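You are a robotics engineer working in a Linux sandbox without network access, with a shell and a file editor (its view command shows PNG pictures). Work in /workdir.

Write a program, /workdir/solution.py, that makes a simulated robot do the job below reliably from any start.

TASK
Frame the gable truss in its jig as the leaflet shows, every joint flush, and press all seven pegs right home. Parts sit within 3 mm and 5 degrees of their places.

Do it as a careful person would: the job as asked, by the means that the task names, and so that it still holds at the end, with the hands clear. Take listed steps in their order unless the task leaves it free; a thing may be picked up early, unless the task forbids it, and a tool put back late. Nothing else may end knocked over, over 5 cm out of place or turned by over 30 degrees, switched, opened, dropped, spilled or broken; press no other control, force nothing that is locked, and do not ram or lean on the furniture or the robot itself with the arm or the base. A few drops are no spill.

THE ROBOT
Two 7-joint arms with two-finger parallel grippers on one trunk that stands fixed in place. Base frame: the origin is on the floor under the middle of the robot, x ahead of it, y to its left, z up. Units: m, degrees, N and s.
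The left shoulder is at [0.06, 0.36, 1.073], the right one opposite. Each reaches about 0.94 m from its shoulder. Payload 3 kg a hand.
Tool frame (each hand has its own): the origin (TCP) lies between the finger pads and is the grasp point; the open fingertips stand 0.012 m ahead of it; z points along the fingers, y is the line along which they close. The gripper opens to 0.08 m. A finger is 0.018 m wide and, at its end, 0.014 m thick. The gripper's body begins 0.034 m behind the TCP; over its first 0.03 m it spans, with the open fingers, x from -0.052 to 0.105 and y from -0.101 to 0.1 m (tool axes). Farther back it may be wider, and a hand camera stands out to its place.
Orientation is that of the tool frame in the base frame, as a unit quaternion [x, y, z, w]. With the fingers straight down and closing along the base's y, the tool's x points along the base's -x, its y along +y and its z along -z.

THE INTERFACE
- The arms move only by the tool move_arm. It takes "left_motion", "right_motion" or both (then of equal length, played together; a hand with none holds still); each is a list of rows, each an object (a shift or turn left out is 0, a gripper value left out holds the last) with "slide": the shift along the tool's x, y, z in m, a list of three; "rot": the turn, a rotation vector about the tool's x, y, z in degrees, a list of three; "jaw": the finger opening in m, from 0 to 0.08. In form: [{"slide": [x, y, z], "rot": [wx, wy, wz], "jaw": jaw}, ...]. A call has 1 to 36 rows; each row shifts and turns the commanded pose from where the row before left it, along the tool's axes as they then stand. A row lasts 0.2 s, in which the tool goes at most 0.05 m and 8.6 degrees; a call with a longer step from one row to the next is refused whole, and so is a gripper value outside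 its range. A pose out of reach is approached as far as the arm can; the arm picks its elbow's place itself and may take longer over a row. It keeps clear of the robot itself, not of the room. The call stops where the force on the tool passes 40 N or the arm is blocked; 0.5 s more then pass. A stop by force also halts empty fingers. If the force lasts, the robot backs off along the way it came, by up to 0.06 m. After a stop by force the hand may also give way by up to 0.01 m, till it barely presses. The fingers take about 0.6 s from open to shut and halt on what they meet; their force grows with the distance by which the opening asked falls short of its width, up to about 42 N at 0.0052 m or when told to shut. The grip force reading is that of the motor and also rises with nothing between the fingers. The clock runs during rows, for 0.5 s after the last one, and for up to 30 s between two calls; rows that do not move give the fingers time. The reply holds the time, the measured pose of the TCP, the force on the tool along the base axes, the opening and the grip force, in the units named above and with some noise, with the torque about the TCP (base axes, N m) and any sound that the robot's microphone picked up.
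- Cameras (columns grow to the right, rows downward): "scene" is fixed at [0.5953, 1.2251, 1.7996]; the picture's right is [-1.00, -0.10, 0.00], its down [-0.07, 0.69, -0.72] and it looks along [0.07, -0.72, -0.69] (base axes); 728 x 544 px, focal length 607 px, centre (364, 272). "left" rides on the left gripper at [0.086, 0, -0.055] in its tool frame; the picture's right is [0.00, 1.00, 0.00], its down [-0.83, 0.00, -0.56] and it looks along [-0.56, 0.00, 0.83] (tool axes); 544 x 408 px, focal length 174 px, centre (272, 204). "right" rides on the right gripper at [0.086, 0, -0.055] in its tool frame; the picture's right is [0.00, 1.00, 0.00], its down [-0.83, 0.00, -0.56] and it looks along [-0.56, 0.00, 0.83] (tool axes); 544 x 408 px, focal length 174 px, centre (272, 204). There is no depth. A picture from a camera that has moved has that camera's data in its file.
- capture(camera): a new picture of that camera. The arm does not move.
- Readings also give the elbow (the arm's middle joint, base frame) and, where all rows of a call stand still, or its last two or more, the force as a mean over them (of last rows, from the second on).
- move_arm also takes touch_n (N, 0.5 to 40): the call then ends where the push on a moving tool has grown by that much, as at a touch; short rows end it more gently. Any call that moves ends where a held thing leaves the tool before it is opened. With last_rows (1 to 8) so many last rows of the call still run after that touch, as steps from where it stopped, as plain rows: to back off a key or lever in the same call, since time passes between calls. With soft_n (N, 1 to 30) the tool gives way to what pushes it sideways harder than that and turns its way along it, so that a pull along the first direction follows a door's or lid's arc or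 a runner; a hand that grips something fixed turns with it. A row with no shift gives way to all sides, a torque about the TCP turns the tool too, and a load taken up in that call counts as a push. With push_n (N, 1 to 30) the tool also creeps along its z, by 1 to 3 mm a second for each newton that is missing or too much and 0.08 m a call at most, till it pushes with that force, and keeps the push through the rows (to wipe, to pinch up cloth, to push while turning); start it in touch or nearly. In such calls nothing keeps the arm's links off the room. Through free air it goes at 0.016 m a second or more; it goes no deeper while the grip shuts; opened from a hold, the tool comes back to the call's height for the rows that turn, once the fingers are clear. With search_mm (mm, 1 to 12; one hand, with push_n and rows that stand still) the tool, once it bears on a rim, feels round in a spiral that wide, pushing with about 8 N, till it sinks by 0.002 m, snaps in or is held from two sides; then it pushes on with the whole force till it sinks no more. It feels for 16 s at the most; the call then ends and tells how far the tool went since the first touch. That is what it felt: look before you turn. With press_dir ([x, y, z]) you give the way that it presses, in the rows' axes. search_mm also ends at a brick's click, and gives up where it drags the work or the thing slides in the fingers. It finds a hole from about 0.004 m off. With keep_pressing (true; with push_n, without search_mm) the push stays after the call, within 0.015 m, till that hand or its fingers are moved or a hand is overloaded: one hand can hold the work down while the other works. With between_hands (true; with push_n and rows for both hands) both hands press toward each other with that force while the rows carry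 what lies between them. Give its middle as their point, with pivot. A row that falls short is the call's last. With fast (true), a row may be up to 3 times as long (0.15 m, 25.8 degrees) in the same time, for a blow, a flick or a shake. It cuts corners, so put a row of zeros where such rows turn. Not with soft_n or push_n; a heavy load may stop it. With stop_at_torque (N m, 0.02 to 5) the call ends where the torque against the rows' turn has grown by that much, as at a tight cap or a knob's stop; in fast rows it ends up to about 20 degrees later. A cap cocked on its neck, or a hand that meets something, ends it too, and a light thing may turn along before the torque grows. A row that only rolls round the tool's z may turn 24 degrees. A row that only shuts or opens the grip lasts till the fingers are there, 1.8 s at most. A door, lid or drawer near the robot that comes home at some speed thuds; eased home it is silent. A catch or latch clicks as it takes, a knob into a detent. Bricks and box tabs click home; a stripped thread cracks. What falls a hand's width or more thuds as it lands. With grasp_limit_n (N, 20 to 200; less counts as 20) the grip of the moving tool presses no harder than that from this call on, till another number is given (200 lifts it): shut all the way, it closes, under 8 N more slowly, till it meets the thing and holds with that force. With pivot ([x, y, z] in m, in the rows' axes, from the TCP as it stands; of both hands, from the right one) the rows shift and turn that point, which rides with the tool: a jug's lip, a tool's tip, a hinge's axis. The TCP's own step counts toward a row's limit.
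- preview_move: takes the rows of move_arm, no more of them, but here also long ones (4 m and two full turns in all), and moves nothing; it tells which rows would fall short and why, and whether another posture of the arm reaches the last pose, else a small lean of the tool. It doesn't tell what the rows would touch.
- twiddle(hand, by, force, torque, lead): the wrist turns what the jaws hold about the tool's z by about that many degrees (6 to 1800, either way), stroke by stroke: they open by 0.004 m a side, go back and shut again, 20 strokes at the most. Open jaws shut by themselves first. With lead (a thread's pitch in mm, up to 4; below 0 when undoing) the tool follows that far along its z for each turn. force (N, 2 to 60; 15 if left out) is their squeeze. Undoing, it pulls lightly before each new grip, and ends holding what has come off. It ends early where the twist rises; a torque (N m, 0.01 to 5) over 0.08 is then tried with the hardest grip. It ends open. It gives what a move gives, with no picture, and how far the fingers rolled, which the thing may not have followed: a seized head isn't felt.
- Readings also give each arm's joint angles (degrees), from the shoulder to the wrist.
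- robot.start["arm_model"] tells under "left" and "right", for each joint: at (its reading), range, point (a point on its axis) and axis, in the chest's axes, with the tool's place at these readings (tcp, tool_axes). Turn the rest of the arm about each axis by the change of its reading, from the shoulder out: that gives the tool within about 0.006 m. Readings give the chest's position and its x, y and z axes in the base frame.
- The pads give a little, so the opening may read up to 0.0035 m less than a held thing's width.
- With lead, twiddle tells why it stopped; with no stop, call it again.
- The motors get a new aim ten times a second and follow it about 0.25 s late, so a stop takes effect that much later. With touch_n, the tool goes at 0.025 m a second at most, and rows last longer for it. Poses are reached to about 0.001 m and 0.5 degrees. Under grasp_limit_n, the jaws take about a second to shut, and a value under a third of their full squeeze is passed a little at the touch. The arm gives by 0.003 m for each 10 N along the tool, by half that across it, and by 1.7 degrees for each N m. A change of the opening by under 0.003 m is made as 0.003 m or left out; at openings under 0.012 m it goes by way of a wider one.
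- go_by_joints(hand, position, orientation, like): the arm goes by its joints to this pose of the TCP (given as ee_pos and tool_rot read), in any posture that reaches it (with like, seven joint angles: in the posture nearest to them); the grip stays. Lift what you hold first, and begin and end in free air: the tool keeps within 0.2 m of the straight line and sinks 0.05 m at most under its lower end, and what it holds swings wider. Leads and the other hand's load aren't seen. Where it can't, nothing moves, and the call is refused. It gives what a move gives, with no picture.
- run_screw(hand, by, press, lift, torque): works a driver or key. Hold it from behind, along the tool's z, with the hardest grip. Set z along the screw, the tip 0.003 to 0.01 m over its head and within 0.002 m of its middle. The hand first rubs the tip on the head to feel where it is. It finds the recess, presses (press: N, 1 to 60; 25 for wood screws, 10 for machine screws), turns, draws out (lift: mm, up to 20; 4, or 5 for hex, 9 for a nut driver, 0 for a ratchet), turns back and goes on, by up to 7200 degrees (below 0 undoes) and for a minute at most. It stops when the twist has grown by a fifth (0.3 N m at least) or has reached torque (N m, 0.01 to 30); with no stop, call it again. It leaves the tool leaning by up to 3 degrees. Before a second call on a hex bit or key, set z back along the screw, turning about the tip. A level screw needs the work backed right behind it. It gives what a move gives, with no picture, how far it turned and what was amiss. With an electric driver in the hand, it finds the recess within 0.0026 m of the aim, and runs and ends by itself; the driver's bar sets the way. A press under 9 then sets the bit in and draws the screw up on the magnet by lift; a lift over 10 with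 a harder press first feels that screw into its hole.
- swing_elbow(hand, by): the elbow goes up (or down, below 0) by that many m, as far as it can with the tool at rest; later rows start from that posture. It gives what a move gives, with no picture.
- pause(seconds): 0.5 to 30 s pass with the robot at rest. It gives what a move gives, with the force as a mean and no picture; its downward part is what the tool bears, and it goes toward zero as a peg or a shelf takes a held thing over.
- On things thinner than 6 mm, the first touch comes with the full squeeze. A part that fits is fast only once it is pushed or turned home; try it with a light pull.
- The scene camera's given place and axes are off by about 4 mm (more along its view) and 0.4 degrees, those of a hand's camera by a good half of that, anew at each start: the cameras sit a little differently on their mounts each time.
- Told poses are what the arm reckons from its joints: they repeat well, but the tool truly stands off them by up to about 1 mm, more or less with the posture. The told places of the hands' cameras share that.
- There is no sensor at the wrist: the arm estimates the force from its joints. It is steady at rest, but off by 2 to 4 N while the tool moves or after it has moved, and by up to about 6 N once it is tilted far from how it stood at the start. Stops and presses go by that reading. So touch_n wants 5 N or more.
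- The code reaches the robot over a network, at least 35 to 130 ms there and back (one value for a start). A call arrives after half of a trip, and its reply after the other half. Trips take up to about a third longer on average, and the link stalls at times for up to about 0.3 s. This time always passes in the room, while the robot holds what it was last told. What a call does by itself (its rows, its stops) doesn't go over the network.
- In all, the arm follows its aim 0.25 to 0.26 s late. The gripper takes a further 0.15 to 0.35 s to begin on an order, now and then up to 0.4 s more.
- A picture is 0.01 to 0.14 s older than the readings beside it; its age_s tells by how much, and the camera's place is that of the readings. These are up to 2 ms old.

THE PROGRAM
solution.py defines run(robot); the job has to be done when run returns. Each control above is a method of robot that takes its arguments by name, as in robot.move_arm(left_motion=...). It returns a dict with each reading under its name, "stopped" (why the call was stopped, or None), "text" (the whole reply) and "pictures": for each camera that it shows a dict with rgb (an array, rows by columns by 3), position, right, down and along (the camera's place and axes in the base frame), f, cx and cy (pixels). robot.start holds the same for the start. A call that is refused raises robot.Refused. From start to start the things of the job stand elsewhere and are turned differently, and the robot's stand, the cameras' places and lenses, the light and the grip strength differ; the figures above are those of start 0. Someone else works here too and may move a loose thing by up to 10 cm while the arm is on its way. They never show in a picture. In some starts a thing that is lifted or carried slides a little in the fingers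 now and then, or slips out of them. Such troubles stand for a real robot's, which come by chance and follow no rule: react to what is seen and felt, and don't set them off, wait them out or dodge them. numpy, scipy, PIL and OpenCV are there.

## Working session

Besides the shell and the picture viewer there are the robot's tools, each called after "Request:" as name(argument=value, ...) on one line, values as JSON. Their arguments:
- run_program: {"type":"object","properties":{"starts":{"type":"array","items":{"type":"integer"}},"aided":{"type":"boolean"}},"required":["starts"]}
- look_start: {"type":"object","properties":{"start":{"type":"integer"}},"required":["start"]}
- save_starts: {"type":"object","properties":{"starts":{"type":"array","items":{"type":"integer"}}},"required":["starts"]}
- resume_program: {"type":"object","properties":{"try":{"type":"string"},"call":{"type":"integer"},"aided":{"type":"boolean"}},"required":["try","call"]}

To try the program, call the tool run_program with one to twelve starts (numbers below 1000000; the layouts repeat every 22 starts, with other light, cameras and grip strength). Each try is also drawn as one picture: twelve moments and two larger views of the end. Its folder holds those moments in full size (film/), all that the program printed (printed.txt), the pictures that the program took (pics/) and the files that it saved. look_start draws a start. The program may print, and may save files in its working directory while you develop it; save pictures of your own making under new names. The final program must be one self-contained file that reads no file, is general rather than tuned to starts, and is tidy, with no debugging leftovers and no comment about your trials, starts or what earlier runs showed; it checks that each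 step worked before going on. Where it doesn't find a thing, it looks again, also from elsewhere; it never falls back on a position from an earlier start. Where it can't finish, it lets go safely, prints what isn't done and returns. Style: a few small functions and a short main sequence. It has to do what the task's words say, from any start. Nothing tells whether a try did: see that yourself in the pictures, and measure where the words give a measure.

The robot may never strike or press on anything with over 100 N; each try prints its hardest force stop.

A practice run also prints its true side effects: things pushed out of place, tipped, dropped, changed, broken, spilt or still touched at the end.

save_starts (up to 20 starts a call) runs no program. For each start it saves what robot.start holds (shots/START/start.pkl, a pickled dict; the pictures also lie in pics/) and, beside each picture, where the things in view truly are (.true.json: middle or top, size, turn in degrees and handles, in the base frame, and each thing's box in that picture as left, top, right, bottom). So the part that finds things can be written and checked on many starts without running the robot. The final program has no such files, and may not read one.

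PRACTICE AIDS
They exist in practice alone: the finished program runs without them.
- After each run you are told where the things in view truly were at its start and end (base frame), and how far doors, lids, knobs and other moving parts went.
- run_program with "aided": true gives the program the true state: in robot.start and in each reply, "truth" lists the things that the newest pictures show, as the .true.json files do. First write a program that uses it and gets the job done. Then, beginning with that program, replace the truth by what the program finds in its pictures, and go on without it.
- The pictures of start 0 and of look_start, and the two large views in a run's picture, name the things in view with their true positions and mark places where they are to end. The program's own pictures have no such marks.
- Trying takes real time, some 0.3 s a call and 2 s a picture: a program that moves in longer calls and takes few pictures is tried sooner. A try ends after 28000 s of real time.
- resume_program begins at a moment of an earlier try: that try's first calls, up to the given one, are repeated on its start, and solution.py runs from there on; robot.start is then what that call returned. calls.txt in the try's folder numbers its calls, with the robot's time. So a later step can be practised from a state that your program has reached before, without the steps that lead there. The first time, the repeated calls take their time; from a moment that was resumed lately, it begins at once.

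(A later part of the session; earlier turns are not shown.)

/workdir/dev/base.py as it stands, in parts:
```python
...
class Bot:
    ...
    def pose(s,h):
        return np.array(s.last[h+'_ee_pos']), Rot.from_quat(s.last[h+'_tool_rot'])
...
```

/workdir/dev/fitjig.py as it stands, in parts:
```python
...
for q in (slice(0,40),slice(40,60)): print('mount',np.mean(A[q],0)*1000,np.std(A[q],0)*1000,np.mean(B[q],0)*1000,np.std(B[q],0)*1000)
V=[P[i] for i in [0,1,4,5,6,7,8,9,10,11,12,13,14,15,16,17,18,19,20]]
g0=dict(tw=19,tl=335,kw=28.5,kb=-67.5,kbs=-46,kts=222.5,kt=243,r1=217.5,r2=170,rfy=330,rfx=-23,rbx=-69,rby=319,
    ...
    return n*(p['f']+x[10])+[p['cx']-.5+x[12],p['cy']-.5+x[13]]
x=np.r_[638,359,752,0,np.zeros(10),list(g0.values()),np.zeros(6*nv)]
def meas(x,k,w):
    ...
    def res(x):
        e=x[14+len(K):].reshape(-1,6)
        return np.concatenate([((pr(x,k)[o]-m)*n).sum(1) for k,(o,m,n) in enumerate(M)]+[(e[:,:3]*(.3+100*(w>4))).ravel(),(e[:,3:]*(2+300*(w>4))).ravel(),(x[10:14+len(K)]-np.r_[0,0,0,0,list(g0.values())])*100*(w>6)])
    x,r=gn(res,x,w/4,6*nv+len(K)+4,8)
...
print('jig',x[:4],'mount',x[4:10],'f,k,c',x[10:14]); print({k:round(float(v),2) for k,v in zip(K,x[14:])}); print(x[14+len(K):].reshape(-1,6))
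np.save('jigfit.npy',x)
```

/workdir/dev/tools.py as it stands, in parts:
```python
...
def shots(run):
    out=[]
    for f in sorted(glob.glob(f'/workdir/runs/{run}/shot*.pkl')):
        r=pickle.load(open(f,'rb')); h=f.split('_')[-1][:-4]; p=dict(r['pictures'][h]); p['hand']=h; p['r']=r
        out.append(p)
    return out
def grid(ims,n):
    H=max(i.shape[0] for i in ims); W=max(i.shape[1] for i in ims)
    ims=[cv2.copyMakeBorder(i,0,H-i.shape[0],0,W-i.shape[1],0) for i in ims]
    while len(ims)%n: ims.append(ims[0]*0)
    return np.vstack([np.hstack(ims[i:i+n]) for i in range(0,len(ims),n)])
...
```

View /workdir/dev/v.png

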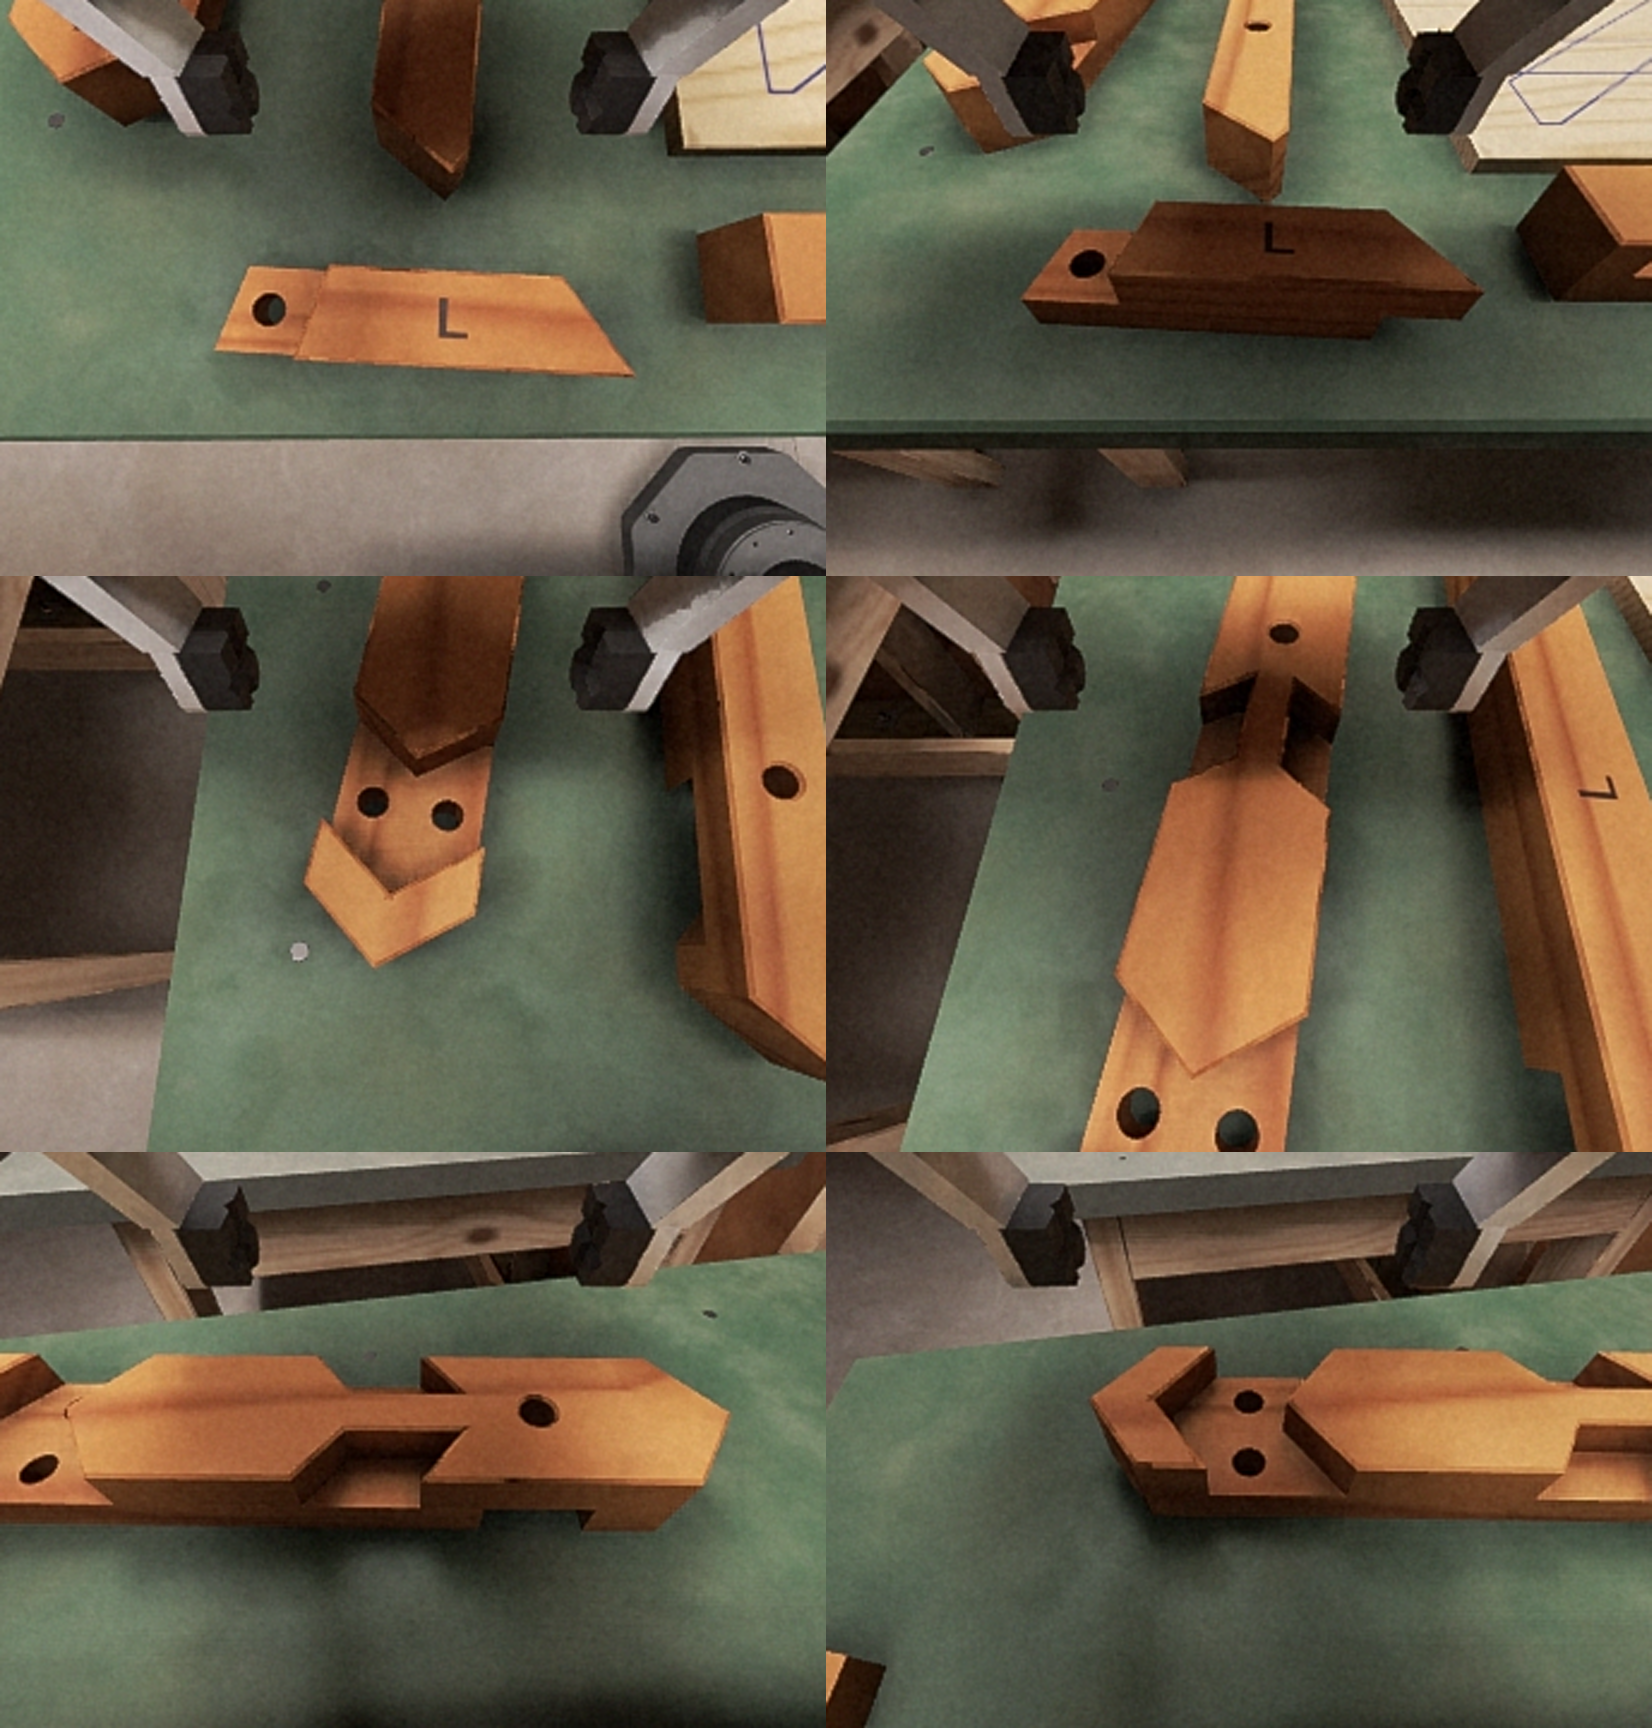

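View /workdir/dev/v2.png

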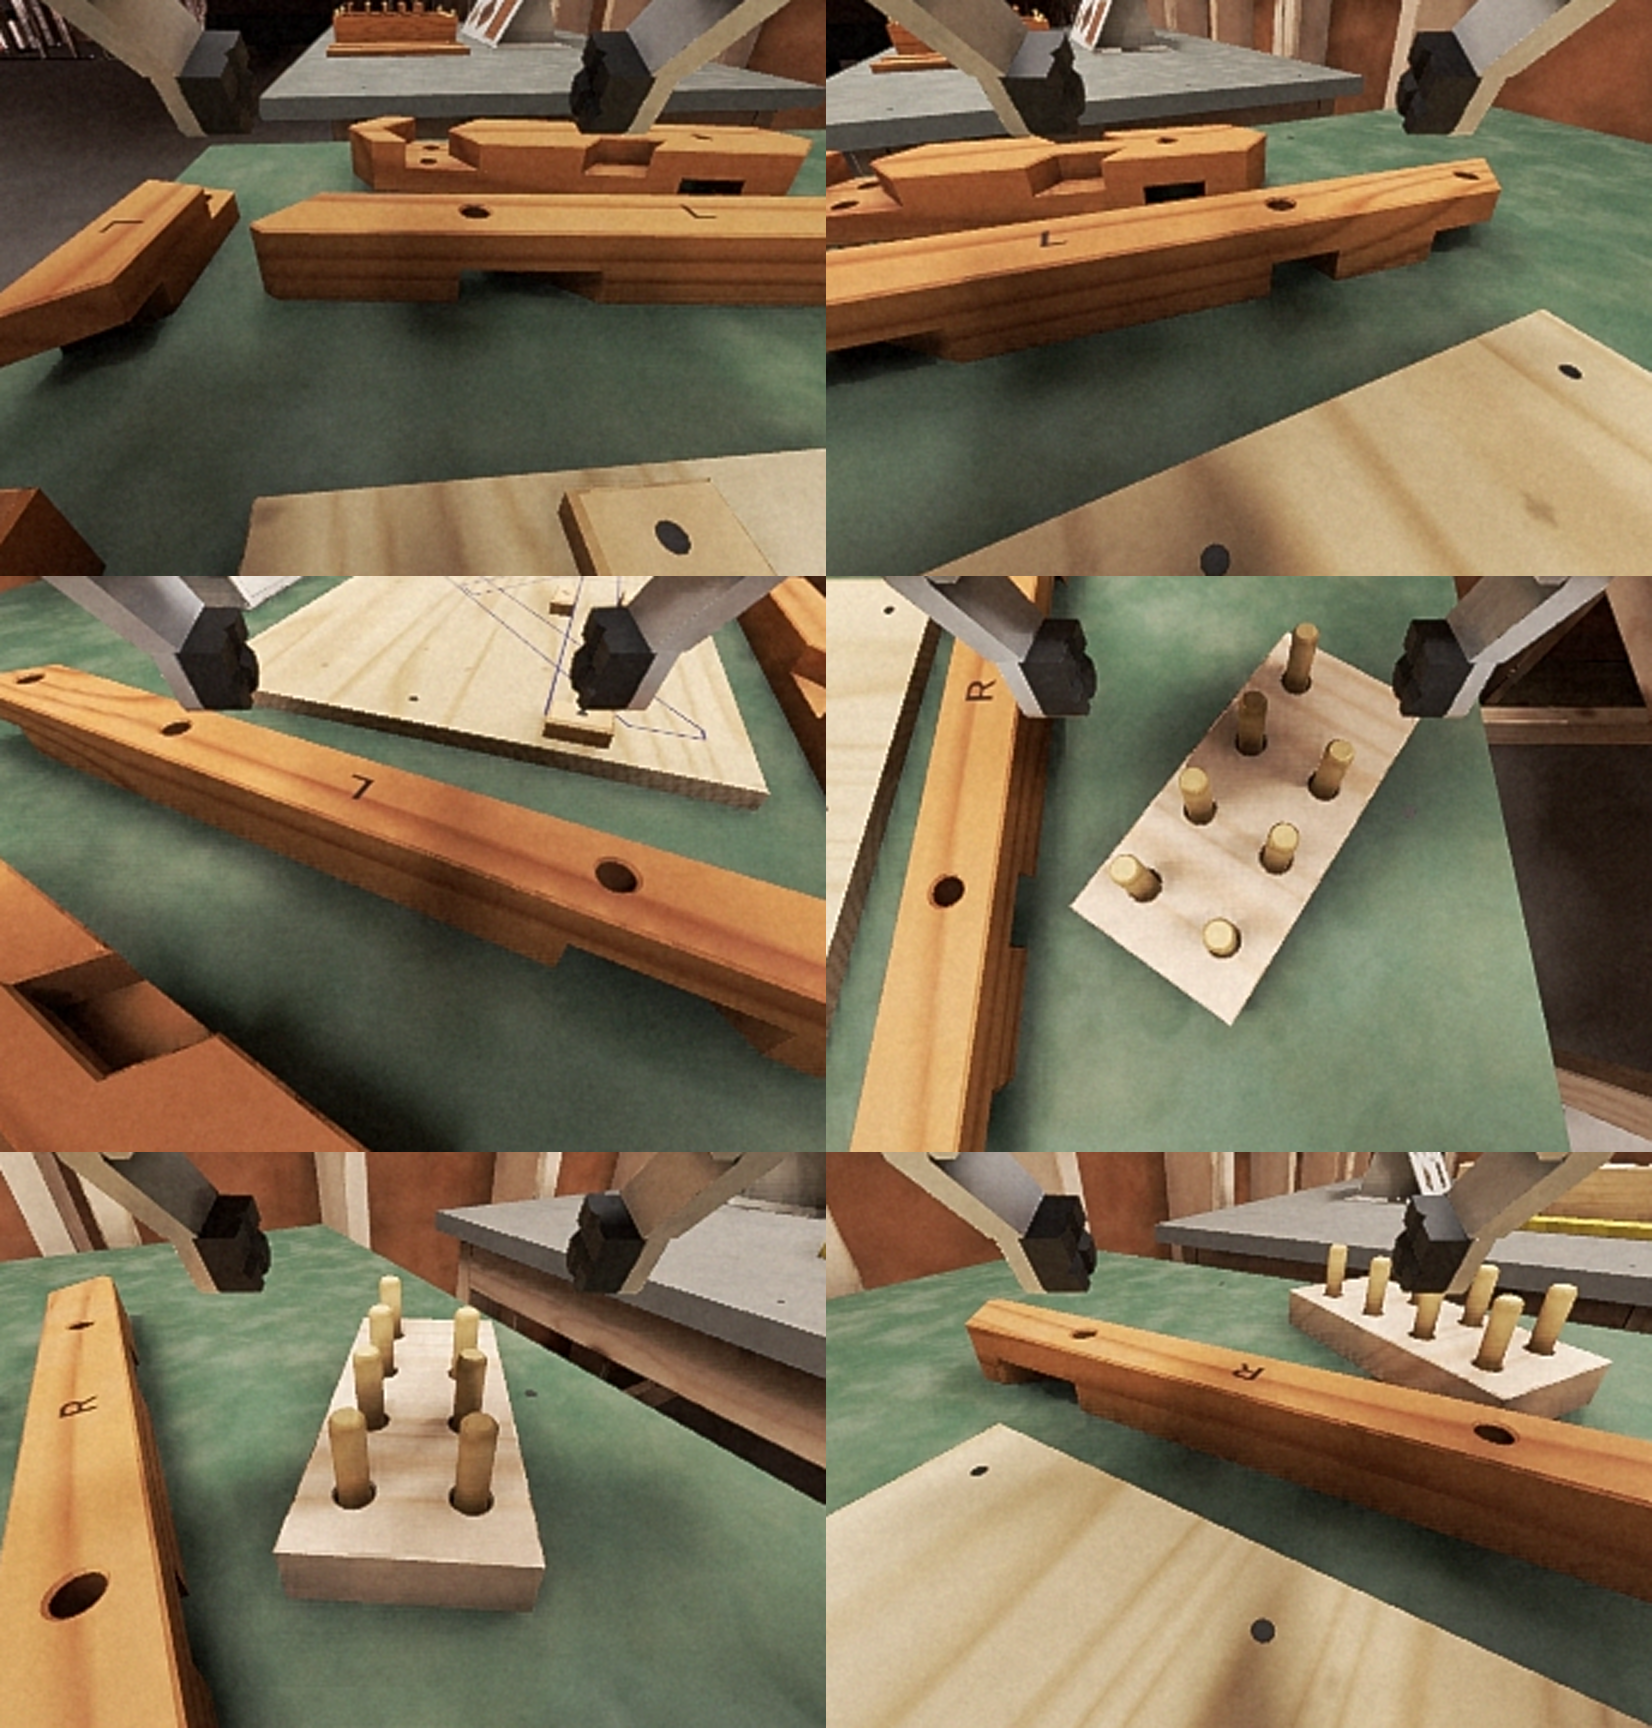

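```bash
cd /workdir/dev; python3 - <<'E'
from tools import *
np.set_printoptions(precision=2,suppress=True,linewidth=150)
for run in ('006_start19','005_start12'):
  P=shots(run)
  for h in ('left','right'):
    A=[];b=[];c=[]
    for p in P:
        if p['hand']!=h: continue
        r=p['r'];R=Rot.from_quat(r[h+'_tool_rot']).as_matrix()
        A.append(np.c_[R,np.eye(3)]); b.append((p['position']-r[h+'_ee_pos'])*1000)
        C=np.array([p['right'],p['down'],p['along']]).T
        a=np.radians(34.2); M=np.array([[0,1,0],[-np.cos(a),0,-np.sin(a)],[-np.sin(a),0,np.cos(a)]]).T
        c.append(Rot.from_matrix(C@M.T@R.T).as_rotvec(degrees=True))
    A=np.vstack(A)
    for y in (np.concatenate(b),np.concatenate(c)):
        x=np.linalg.lstsq(A,y,rcond=None)[0]; x0=np.linalg.lstsq(A[:,:3],y,rcond=None)[0]
        print(run,h,x,'res',np.std((A@x-y).reshape(-1,3),0),'toolonly',x0,np.std((A[:,:3]@x0-y).reshape(-1,3),0))
    if run[:3]=='006' and h=='left':
        for p,bb,AA in zip(P,b,A.reshape(-1,3,6)): print(p['r']['left_ee_pos'],bb-AA[:,:3]@[86,0,-55], AA[:,:3].T@bb, p['r']['left_wrist_force'])
E
```

```text
006_start19 left [ 85.67   0.01 -54.74  -1.64  -0.71   0.52] res [0.16 0.16 0.16] toolonly [ 86.57  -0.36 -55.19] [0.49 0.69 0.22]
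006_start19 left [-0.    0.01  0.    0.05 -0.11  0.03] res [0.04 0.04 0.05] toolonly [-0.03 -0.05 -0.03] [0.06 0.05 0.05]
[0.6908, 0.1958, 0.8625] [-1.4  -1.11  0.26] [ 85.75  -1.77 -55.28] [-1.2, -0.3, -2.1]
[0.6495, 0.1802, 0.9542] [-1.27 -0.94  0.25] [ 87.29  -0.94 -55.05] [-2.5, -1.4, -4.1]
[0.6871, 0.2275, 0.8605] [-1.38 -0.22  0.11] [ 86.88   1.09 -55.11] [0.4, -2.1, -2.4]
[0.6983, 0.1799, 0.8168] [-1.42 -0.82 -0.04] [ 87.37  -0.82 -54.61] [-1.5, 0.4, -1.5]
[0.5323, 0.6347, 0.8324] [-1.49 -0.51  0.35] [ 87.51  -0.52 -54.72] [-3.9, 0.5, -3.0]
[0.4785, 0.6375, 0.8396] [-1.82 -0.43  0.34] [ 86.44   1.82 -55.34] [-1.2, -2.0, -3.4]
[0.4826, 0.6344, 0.8314] [-1.26 -0.39  0.12] [ 87.25  -0.39 -55.2 ] [-1.1, -0.3, -2.2]
[0.4791, 0.6332, 0.8384] [-1.63 -0.96  0.57] [ 85.34  -1.78 -55.57] [-1.9, -0.7, 0.0]
[0.6377, 0.7543, 0.8339] [-1.29 -0.99  0.3 ] [ 87.32  -0.99 -54.86] [0.7, -0.9, -2.2]
[0.7271, 0.7398, 0.8374] [-1.7  -0.67  0.2 ] [ 87.71  -0.66 -54.93] [-2.2, 0.4, -2.3]
[0.7837, 0.7301, 0.8393] [-0.99 -0.85  0.23] [ 87.11  -0.67 -55.27] [-2.7, -2.0, -0.9]
[0.7611, 0.7263, 0.847] [-1.81 -0.32  0.51] [ 86.57   1.73 -55.57] [-1.3, -0.2, -2.9]
[0.619, 0.7492, 0.8467] [-1.46 -0.33  0.09] [ 86.57   1.38 -55.15] [-2.5, 0.1, -0.8]
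[0.5949, 0.5611, 0.8454] [-1.66 -0.46  0.59] [ 86.3    1.62 -55.78] [-1.2, 0.1, -1.7]
[0.7751, 0.5452, 0.8454] [-1.5  -0.24  0.15] [ 86.71   1.25 -55.49] [-1.3, -2.2, -0.4]
[0.7126, 0.6086, 0.8555] [-1.33 -0.83  0.31] [ 87.37  -0.83 -55.02] [-1.9, -0.7, -1.8]
[0.6938, 0.6368, 0.8451] [-1.19 -0.82  0.33] [ 85.59  -1.4  -55.25] [0.5, -1.2, -1.5]
[0.5896, 0.649, 0.8453] [-1.72 -1.19  0.31] [ 84.76  -1.71 -55.08] [-1.2, -0.8, -2.9]
[0.6092, 0.729, 0.8563] [-1.69 -0.87  0.14] [ 85.43  -1.82 -55.14] [-1.6, -0.1, -2.0]
[0.689, 0.7162, 0.8731] [-1.44 -0.92  0.44] [ 86.14  -1.7  -55.47] [-2.3, -2.6, -3.5]
006_start19 right [ 85.79  -0.15 -54.49   0.78  -0.38   0.45] res [0.08 0.12 0.16] toolonly [ 85.16  -0.2  -54.87] [0.29 0.31 0.26]
006_start19 right [ 0.02 -0.05 -0.02  0.07 -0.05 -0.02] res [0.04 0.03 0.03] toolonly [-0.03 -0.07  0.  ] [0.06 0.03 0.03]
005_start12 left [ 85.55   0.02 -54.53  -1.91  -0.6    0.84] res [0.13 0.28 0.15] toolonly [ 87.21  -0.3  -55.52] [0.4  0.63 0.53]
005_start12 left [ 0.   -0.01  0.03 -0.07  0.    0.05] res [0.04 0.05 0.06] toolonly [ 0.06  0.   -0.02] [0.04 0.05 0.06]
005_start12 right [ 85.63   0.03 -54.26   0.67  -0.64   0.74] res [0.15 0.2  0.22] toolonly [ 85.09  -0.39 -55.06] [0.38 0.33 0.25]
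005_start12 right [ 0.04 -0.02  0.05 -0.02  0.01  0.08] res [0.05 0.05 0.05] toolonly [ 0.06 -0.02 -0.03] [0.05 0.06 0.05]
```

```bash
cd /workdir/dev; cat > p1.py <<'E'
import numpy as np, cv2
from scipy.spatial.transform import Rotation as Rot
def frame(xyz=(0,0,0),rot=(0,0,0)):
    T=np.eye(4); T[:3,:3]=Rot.from_rotvec(rot,degrees=True).as_matrix(); T[:3,3]=xyz; return T
def apply(T,p): return np.asarray(p)@T[:3,:3].T+T[:3,3]
inv=np.linalg.inv
def geometry(c):
    s=1.25*c
    lo=lambda y:171.25-s-.75*y; hi=lambda y:218.75+s-.75*y
    ylo=lambda x:(171.25-s-x)/.75; yhi=lambda x:(218.75+s-x)/.75
    m=lambda p:[(x,-y) for x,y in p[::-1]]
    k=28.5+c; t=19+c
    a=[(-19,k),(19,k),(19,ylo(19)),(-19,ylo(-19))]; b=[(-19,yhi(-19)),(19,yhi(19)),(19,335),(-19,335)]
    tie=([[(-19,-335),(19,-335),(19,335),(-19,335)]],[a,b,m(a),m(b)],[(0,0,19),(0,260,19),(0,-260,19)])
    h=[(lo(28.5),28.5),(61.25+s+.75*28.5,28.5),(61.25+s+.75*(9-c),9-c),(21.25-s+.75*(9-c),9-c),(21.25-s+.75*28.5,28.5),(-47,28.5)]
    king=([[(-69,0),(-47,-28.5),(-t,-28.5),(-t,28.5),(-47,28.5)],[(t,-28.5),(221,-28.5),(243,0),(221,28.5),(t,28.5)]],
          [[(lo(0),0)]+h+[(-69,0)]+m(h),[(hi(0),0),(hi(28.5),-28.5),(221,-28.5),(243,0),(221,28.5),(hi(28.5),28.5)]],[(0,0,38),(184.1,14.5,19),(184.1,-14.5,19)])
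    y1=(150-s)/1.5; y2=(110-s)/1.5
    strut=([[(21.25+.75*k,k),(61.25+.75*k,k),(136.7,100.6),(116.7,127.3)]],[[(28,9),(68,9),(lo(y2),y2),(lo(y1),y1)]],[(118.125,102.5,19)])
    L=lambda y:171.25-.75*y; H=lambda y:218.75-.75*y
    y1=(150+s)/1.5; y2=(110-s)/1.5; e=212.2+s; y3=(e-21.25+s)/1.5; y4=(e-61.25-s)/1.5
    raf=([[(L(k),k),(H(k),k),(t,(218.75-t)/.75),(t,(171.25-t)/.75),(L(y1),y1),(e-.75*y3,y3),(e-.75*y4,y4),(L(y2),y2)],[(-t,(171.25+t)/.75),(-t,(218.75+t)/.75),(-28.75,330),(-69,330),(-69,320.3)]],
         [[(L(c/2),c/2),(H(c/2),c/2),(-28.75,330),(-69,330),(-69,320.3)]],[(184.1,14.5,38),(118.125,102.5,38),(0,260,38)])
    mir=lambda g:([m(p) for p in g[0]],[m(p) for p in g[1]],[(x,-y,z) for x,y,z in g[2]])
    return {'tie beam':tie,'king post':king,'left strut':strut,'right strut':mir(strut),'left rafter':raf,'right rafter':mir(raf)}
E
sed -e "s/005_start12/006_start19/; s/\[0,1,4,5,6,7,8,9,10,11,12,13,14,15,16,17,18,19,20\]/[0,1,2,3]/; s/638,359,752/645,163,752/; s/jigfit.npy/jigfit19.npy/; s/100\*(w>6)/100/" fitjig.py | python3 -c "
import sys,re
s=sys.stdin.read()
s=re.sub(r'g0=dict\(.*?\)\nK','g0=dict(tw=19,tl=335,kw=28.5,kb=-69,kbs=-47,kts=221,kt=243,r1=218.75,r2=171.25,rfy=330,rfx=-28.75,rbx=-69,rby=320.3,s1x=68,s1y=9,s2x=28,s3x=116.7,s3y=127.3,s4x=136.7,s4y=100.6)\nK',s,flags=re.S)
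s=s.replace('(9,9,7','(25,20,15,9,9,7')
open('fitjig19.py','w').write(s)"; python3 fitjig19.py 2>/dev/null | tail -7 | cut -c1-200
```

```text
1.5 1313 0.08854182881525854
jig [642.731 149.247 753.574   0.078] mount [ 0.837  0.934 -1.625 -0.061  0.158  0.043] f,k,c [-0. -0.  0.  0.]
{'tw': 19.01, 'tl': 335.0, 'kw': 28.5, 'kb': -69.0, 'kbs': -47.0, 'kts': 221.0, 'kt': 243.0, 'r1': 218.75, 'r2': 171.25, 'rfy': 330.0, 'rfx': -28.75, 'rbx': -69.0, 'rby': 320.3, 's1x': 68.0, 's1y': 9.
[[ 0.007 -0.021  0.227  0.047 -0.018  0.021]
 [-0.075  0.172 -0.284 -0.005  0.053 -0.008]
 [ 0.026 -0.014 -0.01  -0.061 -0.021 -0.02 ]
 [ 0.043 -0.137  0.067  0.019 -0.014  0.007]]
```

```bash
cd /workdir/dev; cat > p2.py <<'E'
from p1 import *
def unit(v): return v/np.linalg.norm(v,axis=-1,keepdims=True)
def box(x,y,z): return np.array([(a,b,c) for a in x for b in y for c in z],float)
_a=np.radians(34.2)
MOUNT=np.array([[0,-np.cos(_a),-np.sin(_a),.0856],[1,0,0,0],[0,-np.sin(_a),np.cos(_a),-.0545],[0,0,0,1]])
class View:
    def __init__(s,pic,fix=np.eye(4),jaw=None):
        s.rgb=pic['rgb'].astype(np.float32); s.f=pic['f']; s.c=np.array([pic['cx'],pic['cy']])-.5
        s.told=frame(pic['position']); s.told[:3,:3]=Rot.from_matrix(np.transpose([pic['right'],pic['down'],pic['along']])).as_matrix()
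        s.pose=s.told@fix
        s.free=np.zeros(s.rgb.shape[:2],np.uint8); s.free[4:-4,4:-4]=1
        if jaw is not None:
            s.free[338:]=0
            for side in (1,-1):
                g=jaw/2
                for hull in (box((-.011,.011),(g-.003,g+.017),(-.013,.014)),np.r_[box((-.012,.012),(g,g+.019),[-.008]),box((-.014,.014),(g+.003,g+.031),(-.024,-.04))]):
                    uv=s.project(apply(s.pose@inv(MOUNT),hull*[1,side,1]))
                    cv2.fillConvexPoly(s.free,cv2.convexHull(np.int32(uv.round())),0)
    def project(s,p):
        c=apply(inv(s.pose),p)
        return s.c+s.f*c[...,:2]/np.maximum(c[...,2:],1e-4)
    def at(s,img,uv):
        q=np.clip(uv,-9,2000).astype(np.float32).reshape(len(uv),-1,2)
        return cv2.remap(img,q,None,cv2.INTER_LINEAR).reshape(uv.shape[:-1]+img.shape[2:])
def along(a,b,step):
    a,b=np.array(a,float),np.array(b,float); n=max(1,round(np.linalg.norm(b-a)/step))
    return a+(np.arange(n)[:,None]+.5)/n*(b-a),np.tile(unit(b-a),(n,1))
EDGE,HOLE,LINE=0,1,2
class Timber:
    def __init__(s,lower,upper,holes,ch=1.0,hr=6.5,cs=1.0):
        layers=[[np.array(p,float) for p in l] for l in (lower,upper)]
        v=np.vstack(layers[0]+layers[1]); s.lo=np.r_[v.min(0)-2,0]; s.hi=np.r_[v.max(0)+2,38]; s.mid=(s.lo+s.hi)/2000
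        s.grid=np.zeros((4,)+tuple(np.int32((s.hi-s.lo)[:2]*2+1)),np.uint8)
        for k,l in enumerate(layers):
            for p in l: cv2.fillPoly(s.grid[k+1],[np.int32((p-s.lo[:2])[:,::-1]*32)],1,shift=4)
        rows=[]
        for k,l in enumerate(layers):
            for p in l:
                if cv2.contourArea(np.float32(p),True)<0: p=p[::-1]
                for o,a,b in zip(np.roll(p,1,0),p,np.roll(p,-1,0)):
                    out=np.r_[unit(b-a)[::-1]*[1,-1],0]; out0=np.r_[unit(a-o)[::-1]*[1,-1],0]
                    for z,up in ((19*k,-1),(19*k+19,1)):
                        P,T=along([*a,z],[*b,z],2.5); r=1.4*ch*(z==38); o3=out+[0,0,up]
                        rows+=[[*(q-r*o3),*t,*o3,r,EDGE] for q,t in zip(P,T)]
                    rows+=[[*q,*t,*(out+out0),0,EDGE] for q,t in zip(*along([*a,19*k],[*a,19*k+19],2.5))]
        for x,y,z in holes:
            for t in np.arange(24)*np.pi/12:
                c,n=np.cos(t),np.sin(t); rows.append([x+hr*c,y+hr*n,z-cs*(z==38),-n,c,0,-c,-n,0,0,HOLE])
        m=np.array(rows); s.p=m[:,:3]/1000; s.t=m[:,3:6]; s.o=m[:,6:9]; s.r=m[:,9:10]/1000; s.kind=m[:,10].astype(int)
    def hit(s,pose,eye,pts):
        T=inv(pose); e=apply(T,eye)*1000; d=apply(T,pts)*1000-e
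        t=np.sort((np.array([s.lo,s.hi])[:,None]-e)/(d+1e-9),0); t0,t1=t[0].max(1),t[1].min(1)
        q=e+d[:,None]*(t0[:,None]+(t1-t0)[:,None]*np.linspace(.005,.995,40))[...,None]-s.lo
        i=np.clip(np.int32(np.stack([q[...,2]/19+1,q[...,0]*2+.5,q[...,1]*2+.5],-1)),0,np.array(s.grid.shape)-1)
        return (t1>np.maximum(t0,0))&s.grid[i[...,0],i[...,1],i[...,2]].any(1)
    def marks(s,pose,eye):
        ray=s.p-apply(inv(pose),eye); n=unit(np.cross(ray,s.t)); n*=np.sign((n*s.o).sum(1,keepdims=True))
        p=s.p+s.r*n
        keep=(s.kind!=EDGE)|~s.hit(pose,eye,apply(pose,p+.0013*n))
        return p[keep],s.t[keep],n[keep],s.kind[keep]
def measure(view,model,pose,reach,others=()):
    eye=view.pose[:3,3]; p,t,n,kind=model.marks(pose,eye)
    uv=view.project(apply(pose,p)); keep=view.at(view.free,uv)>0
    for o,T in others:
        for d in (0,.003): keep[keep]=~o.hit(T,eye,apply(pose,(p+d*n)[keep]))
    p,t,n,kind,uv=p[keep],t[keep],n[keep],kind[keep],uv[keep]
    if not len(p): return p,uv,uv,np.zeros(0,bool),kind
    tt=unit(view.project(apply(pose,p+1e-4*t))-uv); nn=tt[:,::-1]*[1,-1]
    nn*=np.sign((nn*(view.project(apply(pose,p+1e-4*n))-uv)).sum(1,keepdims=True))
    s=np.arange(-reach-2.5,reach+2.51,.5)
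    rgb=np.mean([view.at(view.rgb,(uv+k*tt)[:,None]+s[:,None]*nn[:,None]) for k in (-1,0,1)],0)
    red=np.log((rgb[...,0]+8)/(rgb[...,1]+8)); lum=np.log(rgb[...,0]+rgb[...,1]+10)
    k=kind[:,None]
    gain=np.where(k==EDGE,(red[:,2:-8]-red[:,8:-2])/.12,np.where(k==HOLE,(lum[:,3:-7]-lum[:,7:-3])/.2,(np.minimum(lum[:,:-10],lum[:,10:])-lum[:,5:-5])/.1))
    j=(gain*(1-.4*(s[5:-5]/reach)**2)).argmax(1); r=np.arange(len(j))
    w=rgb[r[:,None],j[:,None]+np.arange(11)]
    d=w[:,1]-w[:,9]; lev=np.clip(((w[:,1:10]-w[:,9:10])*d[:,None]).sum(2)/((d*d).sum(1,keepdims=True)+1e-6),-.2,1.2)
    g=np.maximum(-np.diff(lev,axis=1),0)**2+1e-9; step=(g*np.arange(-1.75,2,.5)).sum(1)/g.sum(1)
    L=w[...,:2].sum(2); dip=np.linspace(L[:,0],L[:,-1],11).T-L; dip=np.maximum(dip-.3*dip.max(1,keepdims=True),0)+1e-9
    off=s[j+5]+np.where(kind==LINE,(dip*np.arange(-2.5,2.6,.5)).sum(1)/dip.sum(1),step)
    return p,uv+off[:,None]*nn,nn,gain[r,j]>1,kind
def refine(model,pose,views,slack,reaches,others=()):
    x=np.zeros(6); C=frame(model.mid); Ci=inv(C); slack=np.array(slack,float)
    place=lambda x:pose@C@frame(x[:3]/1000,x[3:])@Ci
    for reach in reaches:
        M=[measure(v,model,place(x),reach,others) for v in views]
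        miss=lambda x:np.concatenate([((v.project(apply(place(x),p))-uv)*n).sum(1) for v,(p,uv,n,_,_) in zip(views,M)])
        ok=np.concatenate([m[3] for m in M]); r=miss(x); J=np.stack([(miss(x+e)-r)*100 for e in np.eye(6)/100],1); d=np.zeros(6)
        for scale in np.geomspace(reach,max(reach/8,.3),6):
            w=ok/(1+((r+J@d)/scale)**2)
            d=-np.linalg.solve(J.T@(J*w[:,None])+np.diag(slack**-2),J.T@(w*r)+x/slack**2)
        x+=d
    r=miss(x)
    return place(x),(ok&(abs(r)<1)).mean(),x,M,r
def overlay(view,model,pose,M=None,f=2.4,crop=(slice(60,340),slice(80,464))):
    im=cv2.resize(np.uint8(view.rgb[...,::-1]*(0.6+.4*view.free[...,None])),None,fx=f,fy=f,interpolation=cv2.INTER_CUBIC)
    p,uv,n,ok,kind=M or measure(view,model,pose,2)
    q=view.project(apply(pose,p)); r=((q-uv)*n).sum(1)
    for a,o,e in zip(q,ok,r): cv2.circle(im,tuple(np.int32(((a+.5)*f-.5)*8)),8,(255,0,255) if not o else (0,255,0) if abs(e)<.4 else (0,0,255) if e>0 else (255,100,0),-1,cv2.LINE_AA,3)
    return im[int(crop[0].start*f):int(crop[0].stop*f),int(crop[1].start*f):int(crop[1].stop*f)][::-1,::-1].copy()
E
cat > t1.py <<'E'
from tools import shots,grid
from p2 import *
import time
np.set_printoptions(precision=2,suppress=True,linewidth=150)
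P=shots('006_start19'); x=np.load('jigfit19.npy')
fix=frame(x[4:7]/1000,-x[7:10])
V=[View(p,fix,.08) for p in P[:20]]
G=geometry(0.5)
cases={'left strut':([0.479,0.635],-93+180-53.13,[4,5,6,7]),'king post':([.719,.737],169,[8,9,10,11,12,18]),'left rafter':([.748,.612],-6+53.13,[13,14,15,16,17,19]),'tie beam':([.494,.178],0,[0,1,2,4,6,7])}
ims=[];poses={}
for n,(c,yaw,vs) in cases.items():
    m=Timber(*G[n]); T=frame([*c,.7605],[0,0,yaw])@frame(-m.mid); t=time.time()
    T,sc,x,M,r=refine(m,T,[V[i] for i in vs],[20,20,2,.3,.3,10],[16,10,6,3,2]); print(n,sc,x,np.median(abs(r)),time.time()-t)
    for i in vs:
        T1,sc,x,M,r=refine(m,T,[V[i]],[3,3,1,.2,.2,1],[3,2,2]); k=M[0][4]; ok=M[0][3]; poses[n,i]=T1
        print('   ',i,round(sc,2),x,len(r),'edge',np.median(r[ok&(k==0)]).round(2),np.median(abs(r[ok&(k==0)])).round(2),'hole',np.median(r[ok&(k==1)]).round(2),np.median(abs(r[ok&(k==1)])).round(2))
        if (n,i) in (('left strut',6),('king post',11),('king post',8),('left rafter',14)): ims.append(overlay(V[i],m,T1,M[0],2.2,(slice(90,290),slice(80,464))))
cv2.imwrite('v.png',grid(ims,2))
E
python3 t1.py 2>&1 | grep -v -i warn
```

```text
left strut 0.9685746352413019 [-3.86  9.97 -0.61 -0.13 -0.44 -0.18] 0.2647482436567929 0.07776665687561035
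    4 0.94 [ 0.17 -0.05 -0.16  0.   -0.01  0.13] 175 edge -0.02 0.14 hole -0.26 0.26
    5 0.94 [-0.09  0.1   0.07  0.    0.01 -0.01] 178 edge -0.04 0.16 hole -0.34 0.34
    6 0.98 [ 0.37 -0.26 -0.23  0.01 -0.05 -0.15] 187 edge 0.21 0.29 hole -0.31 0.31
    7 1.0 [-0.13 -0.17 -0.44 -0.1  -0.06  0.04] 351 edge 0.03 0.23 hole -0.2 0.2
king post 0.9262472885032538 [ 1.16  0.49 -0.48 -0.21  0.05  0.16] 0.2880469415331752 0.1858680248260498
    8 0.98 [-0.01 -0.08  0.45  0.06 -0.07  0.07] 339 edge -0.02 0.19 hole -0.31 0.31
    9 0.99 [ 0.09  0.09 -0.06  0.02  0.02  0.04] 363 edge 0.02 0.16 hole -0.23 0.25
    10 0.98 [-0.2   0.49  0.24  0.18 -0.1   0.1 ] 370 edge -0.01 0.27 hole 0.31 0.31
    11 0.93 [-0.03 -0.39 -0.16 -0.01 -0.03  0.04] 417 edge 0.19 0.27 hole -0.06 0.15
    12 0.96 [-0.06 -0.57 -0.1  -0.    0.14 -0.08] 382 edge 0.16 0.27 hole -0.33 0.34
    18 0.96 [-0.01 -0.08 -0.46  0.11  0.02  0.01] 433 edge 0.05 0.15 hole -0.33 0.33
left rafter 0.9141058867086265 [ 1.12  2.48 -0.35 -0.29  0.18  0.22] 0.2993383502653546 0.212432861328125
    13 0.8 [ 0.5   0.13  0.58 -0.08 -0.03 -0.04] 383 edge 0.1 0.2 hole -0.08 0.26
    14 0.82 [ 0.73  0.13 -0.22 -0.02 -0.01  0.  ] 443 edge 0.15 0.28 hole -0.19 0.26
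    15 1.0 [-0.11 -0.3   0.37 -0.08  0.29  0.04] 622 edge -0.09 0.23 hole -0.14 0.2
    16 0.99 [-0.39  0.03 -0.46  0.01  0.08 -0.05] 445 edge 0.16 0.22 hole -0.31 0.34
    17 0.97 [-0.57 -0.42 -1.04  0.06  0.09 -0.04] 372 edge 0.12 0.18 hole -0.27 0.29
    19 0.98 [-0.52 -0.28 -0.52  0.03  0.02 -0.03] 452 edge 0.12 0.15 hole -0.19 0.22
tie beam 0.8886126305320736 [-1.22 -1.14 -0.5   0.05  0.35 -0.24] 0.3589160507675758 0.2298126220703125
    0 0.97 [-2.9  -1.45 -2.56 -0.33 -0.02  0.32] 416 edge 0.15 0.19 hole -0.33 0.44
    1 0.99 [-0.19 -0.09 -0.72 -0.07  0.27  0.07] 617 edge 0.07 0.11 hole -0.32 0.32
    2 0.91 [-2.03  2.56 -1.69 -0.12 -0.02  0.  ] 292 edge 0.15 0.21 hole -0.38 0.38
    4 0.98 [ 0.64 -0.2  -0.51 -0.04 -0.03  0.11] 278 edge -0.03 0.13 hole -0.22 0.31
    6 0.84 [ 0.52 -1.53 -0.6  -0.08 -0.   -0.18] 174 edge 0.01 0.17 hole -0.61 0.67
    7 0.91 [ 0.39 -2.03 -0.66 -0.11 -0.05  0.04] 240 edge 0.06 0.14 hole -0.73 0.73
```

View /workdir/dev/v.png

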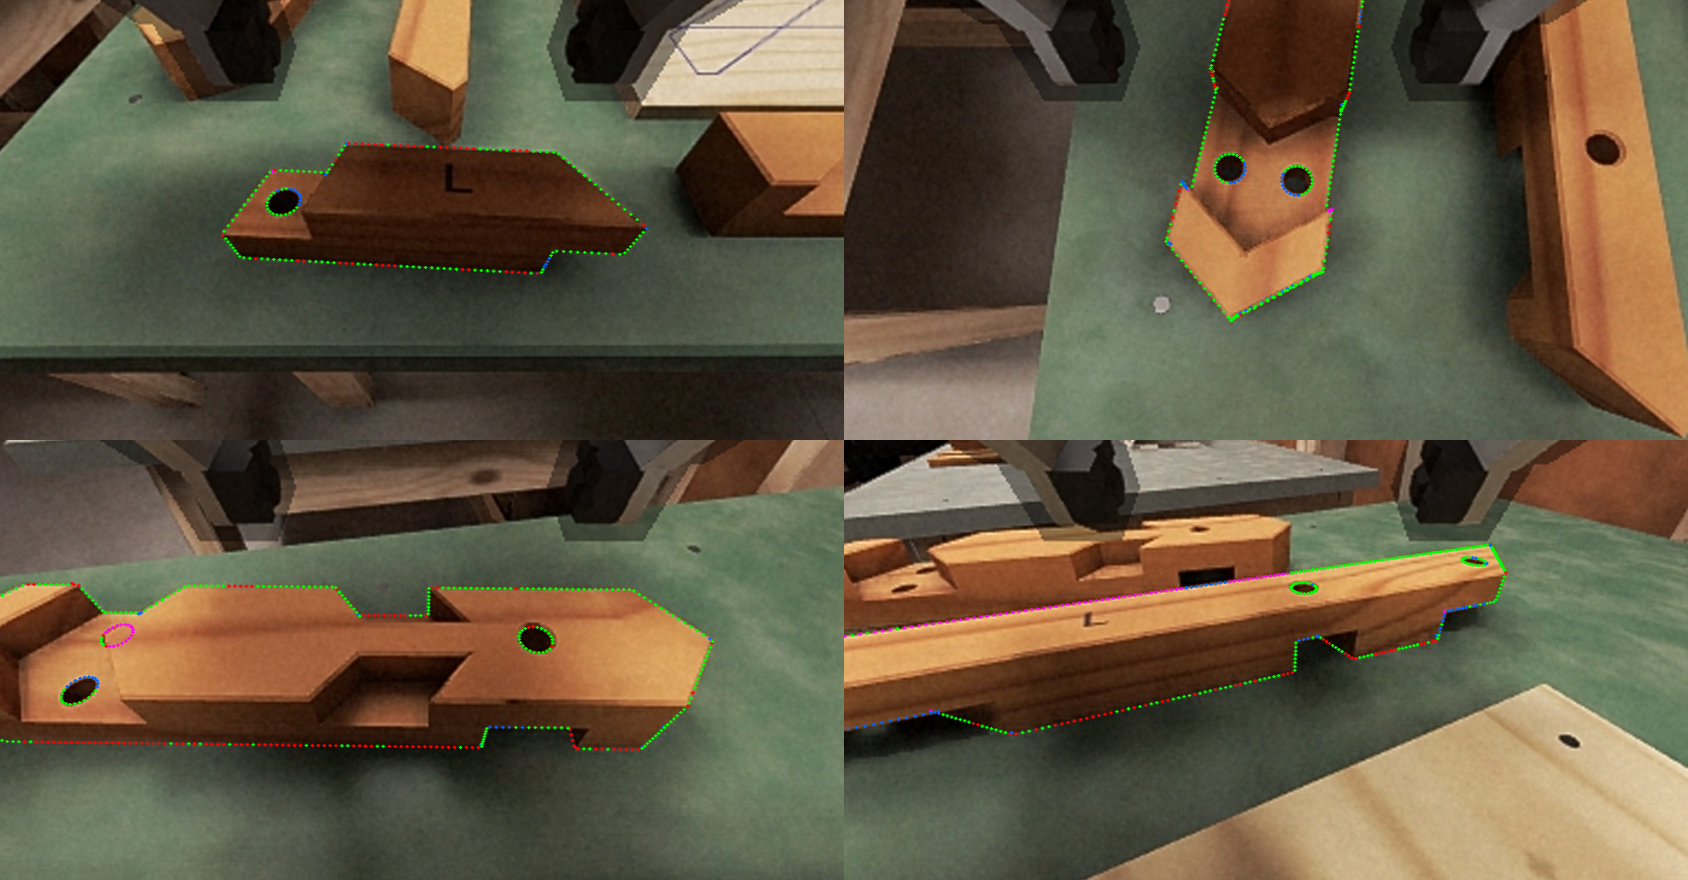

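```bash
cd /workdir/dev; cat > t2.py <<'E'
from tools import shots,grid
from p2 import *
np.set_printoptions(precision=2,suppress=True,linewidth=150)
def rect(v,T,o,ex,ey,ra,rb,k=7,tick=5):
    a=np.arange(ra[0],ra[1],1/k); b=np.arange(rb[1],rb[0],-1/k)
    X=(np.array(o)+a[None,:,None]*np.array(ex)+b[:,None,None]*np.array(ey))/1000
    im=cv2.remap(v.rgb,np.float32(v.project(apply(T,X))),None,cv2.INTER_CUBIC)[...,::-1]
    im=np.uint8(255*(np.clip(im,0,255)/im.max().clip(0,255))**.75).copy()
    for t in range(-400,400,tick):
        if ra[0]<=t<ra[1]:
            x=int((t-ra[0])*k); im[::12,x]=255
            if t%10==0: cv2.putText(im,str(t),(x-10,12),0,.4,(255,255,0))
        if rb[0]<t<=rb[1]:
            y=int((rb[1]-t)*k); im[y,::12]=255
            if t%10==0: cv2.putText(im,str(t),(0,y+4),0,.4,(255,255,0))
    return im
if __name__=='__main__':
  P=shots('006_start19'); x=np.load('jigfit19.npy'); fix=frame(x[4:7]/1000,-x[7:10]); V=[View(p,fix,.08) for p in P[:20]]+[View(p,jaw=.08) for p in P[20:]]
  J19=frame(x[:3]/1000,[0,0,x[3]])
  P=shots('005_start12'); x=np.load('jigfit.npy'); fix=frame(x[4:7]/1000,-x[7:10]); W=[View(p,fix,.08) for p in P[:22]]
  G=geometry(0.5)
  def fit(n,c,yaw,v):
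    m=Timber(*G[n],hr=6.3); T=frame([*c,.7605],[0,0,yaw])@frame(-m.mid)
    T,sc,*_=refine(m,T,[v],[20,20,1,.2,.2,10],[16,10,6,3,2,2]); print(n,sc); return T
  X,Y,Z=np.eye(3); ims=[]
  T=fit('king post',[.719,.737],169,V[11]); ims+=[rect(V[11],T,[0,28.5,0],-X,Z,(-90,30),(-4,42))]
  T=fit('king post',[.719,.737],169,V[8]); ims+=[rect(V[8],T,[0,0,38],X,Y,(135,255),(-14,32))]
  T=fit('tie beam',[.492,.312],-3,W[18]); ims+=[rect(W[18],T,[0,0,38],-Y,X,(-60,60),(-23,23))]
  T=fit('tie beam',[.492,.312],-3,W[21]); ims+=[rect(W[21],T,[-19,0,0],-Y,Z,(-60,60),(-4,42))]
  a=grid(ims,2); ims=[]
  T=fit('left strut',[0.479,0.635],33.87,V[4]); ims+=[rect(V[4],T,[118.125,102.5,38],[.6,.8,0],[-.8,.6,0],(-85,-35),(-20,20),8)]
  T=fit('right strut',[0.482,-0.334],-76+53.13,V[20]); ims+=[rect(V[20],T,[118.125,-102.5,38],[.6,-.8,0],[.8,.6,0],(-85,-35),(-20,20),8)]
  T=fit('left rafter',[.748,.612],47.13,V[15]); ims+=[rect(V[15],T,[0,260,38],[.6,-.8,0],[.8,.6,0],(80,130),(-20,20),8)]
  T=fit('right rafter',[.776,-.282],3-53.13,V[21]); ims+=[rect(V[21],T,[0,-260,38],[.6,.8,0],[-.8,.6,0],(80,130),(-20,20),8)]
  b=grid(ims,4)
  J=frame(x[:3]/1000,[0,0,x[3]])
  c=grid([rect(W[7],J,[0,0,12],-Y,X,(95,175),(-50,50),4),rect(W[6],J,[0,0,12],-Y,X,(95,175),(-50,50),4),rect(W[8],J,[0,0,12],-Y,X,(95,175),(-50,50),4),rect(W[8],J,[0,0,12],-Y,X,(300,380),(-50,50),4),rect(W[8],J,[0,0,0],-Y,X,(300,380),(-90,10),4)],5)
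  cv2.imwrite('v.png',np.vstack([cv2.copyMakeBorder(i,0,0,0,1680-i.shape[1],0) for i in (a,b,c)]))
E
python3 t2.py 2>&1 | grep -v -i warn
```

```text
king post 0.9278846153846154
king post 0.9794117647058823
tie beam 0.9768732654949122
tie beam 0.8022598870056498
left strut 0.943502824858757
right strut 0.8702702702702703
left rafter 1.0
right rafter 0.6024464831804281
```

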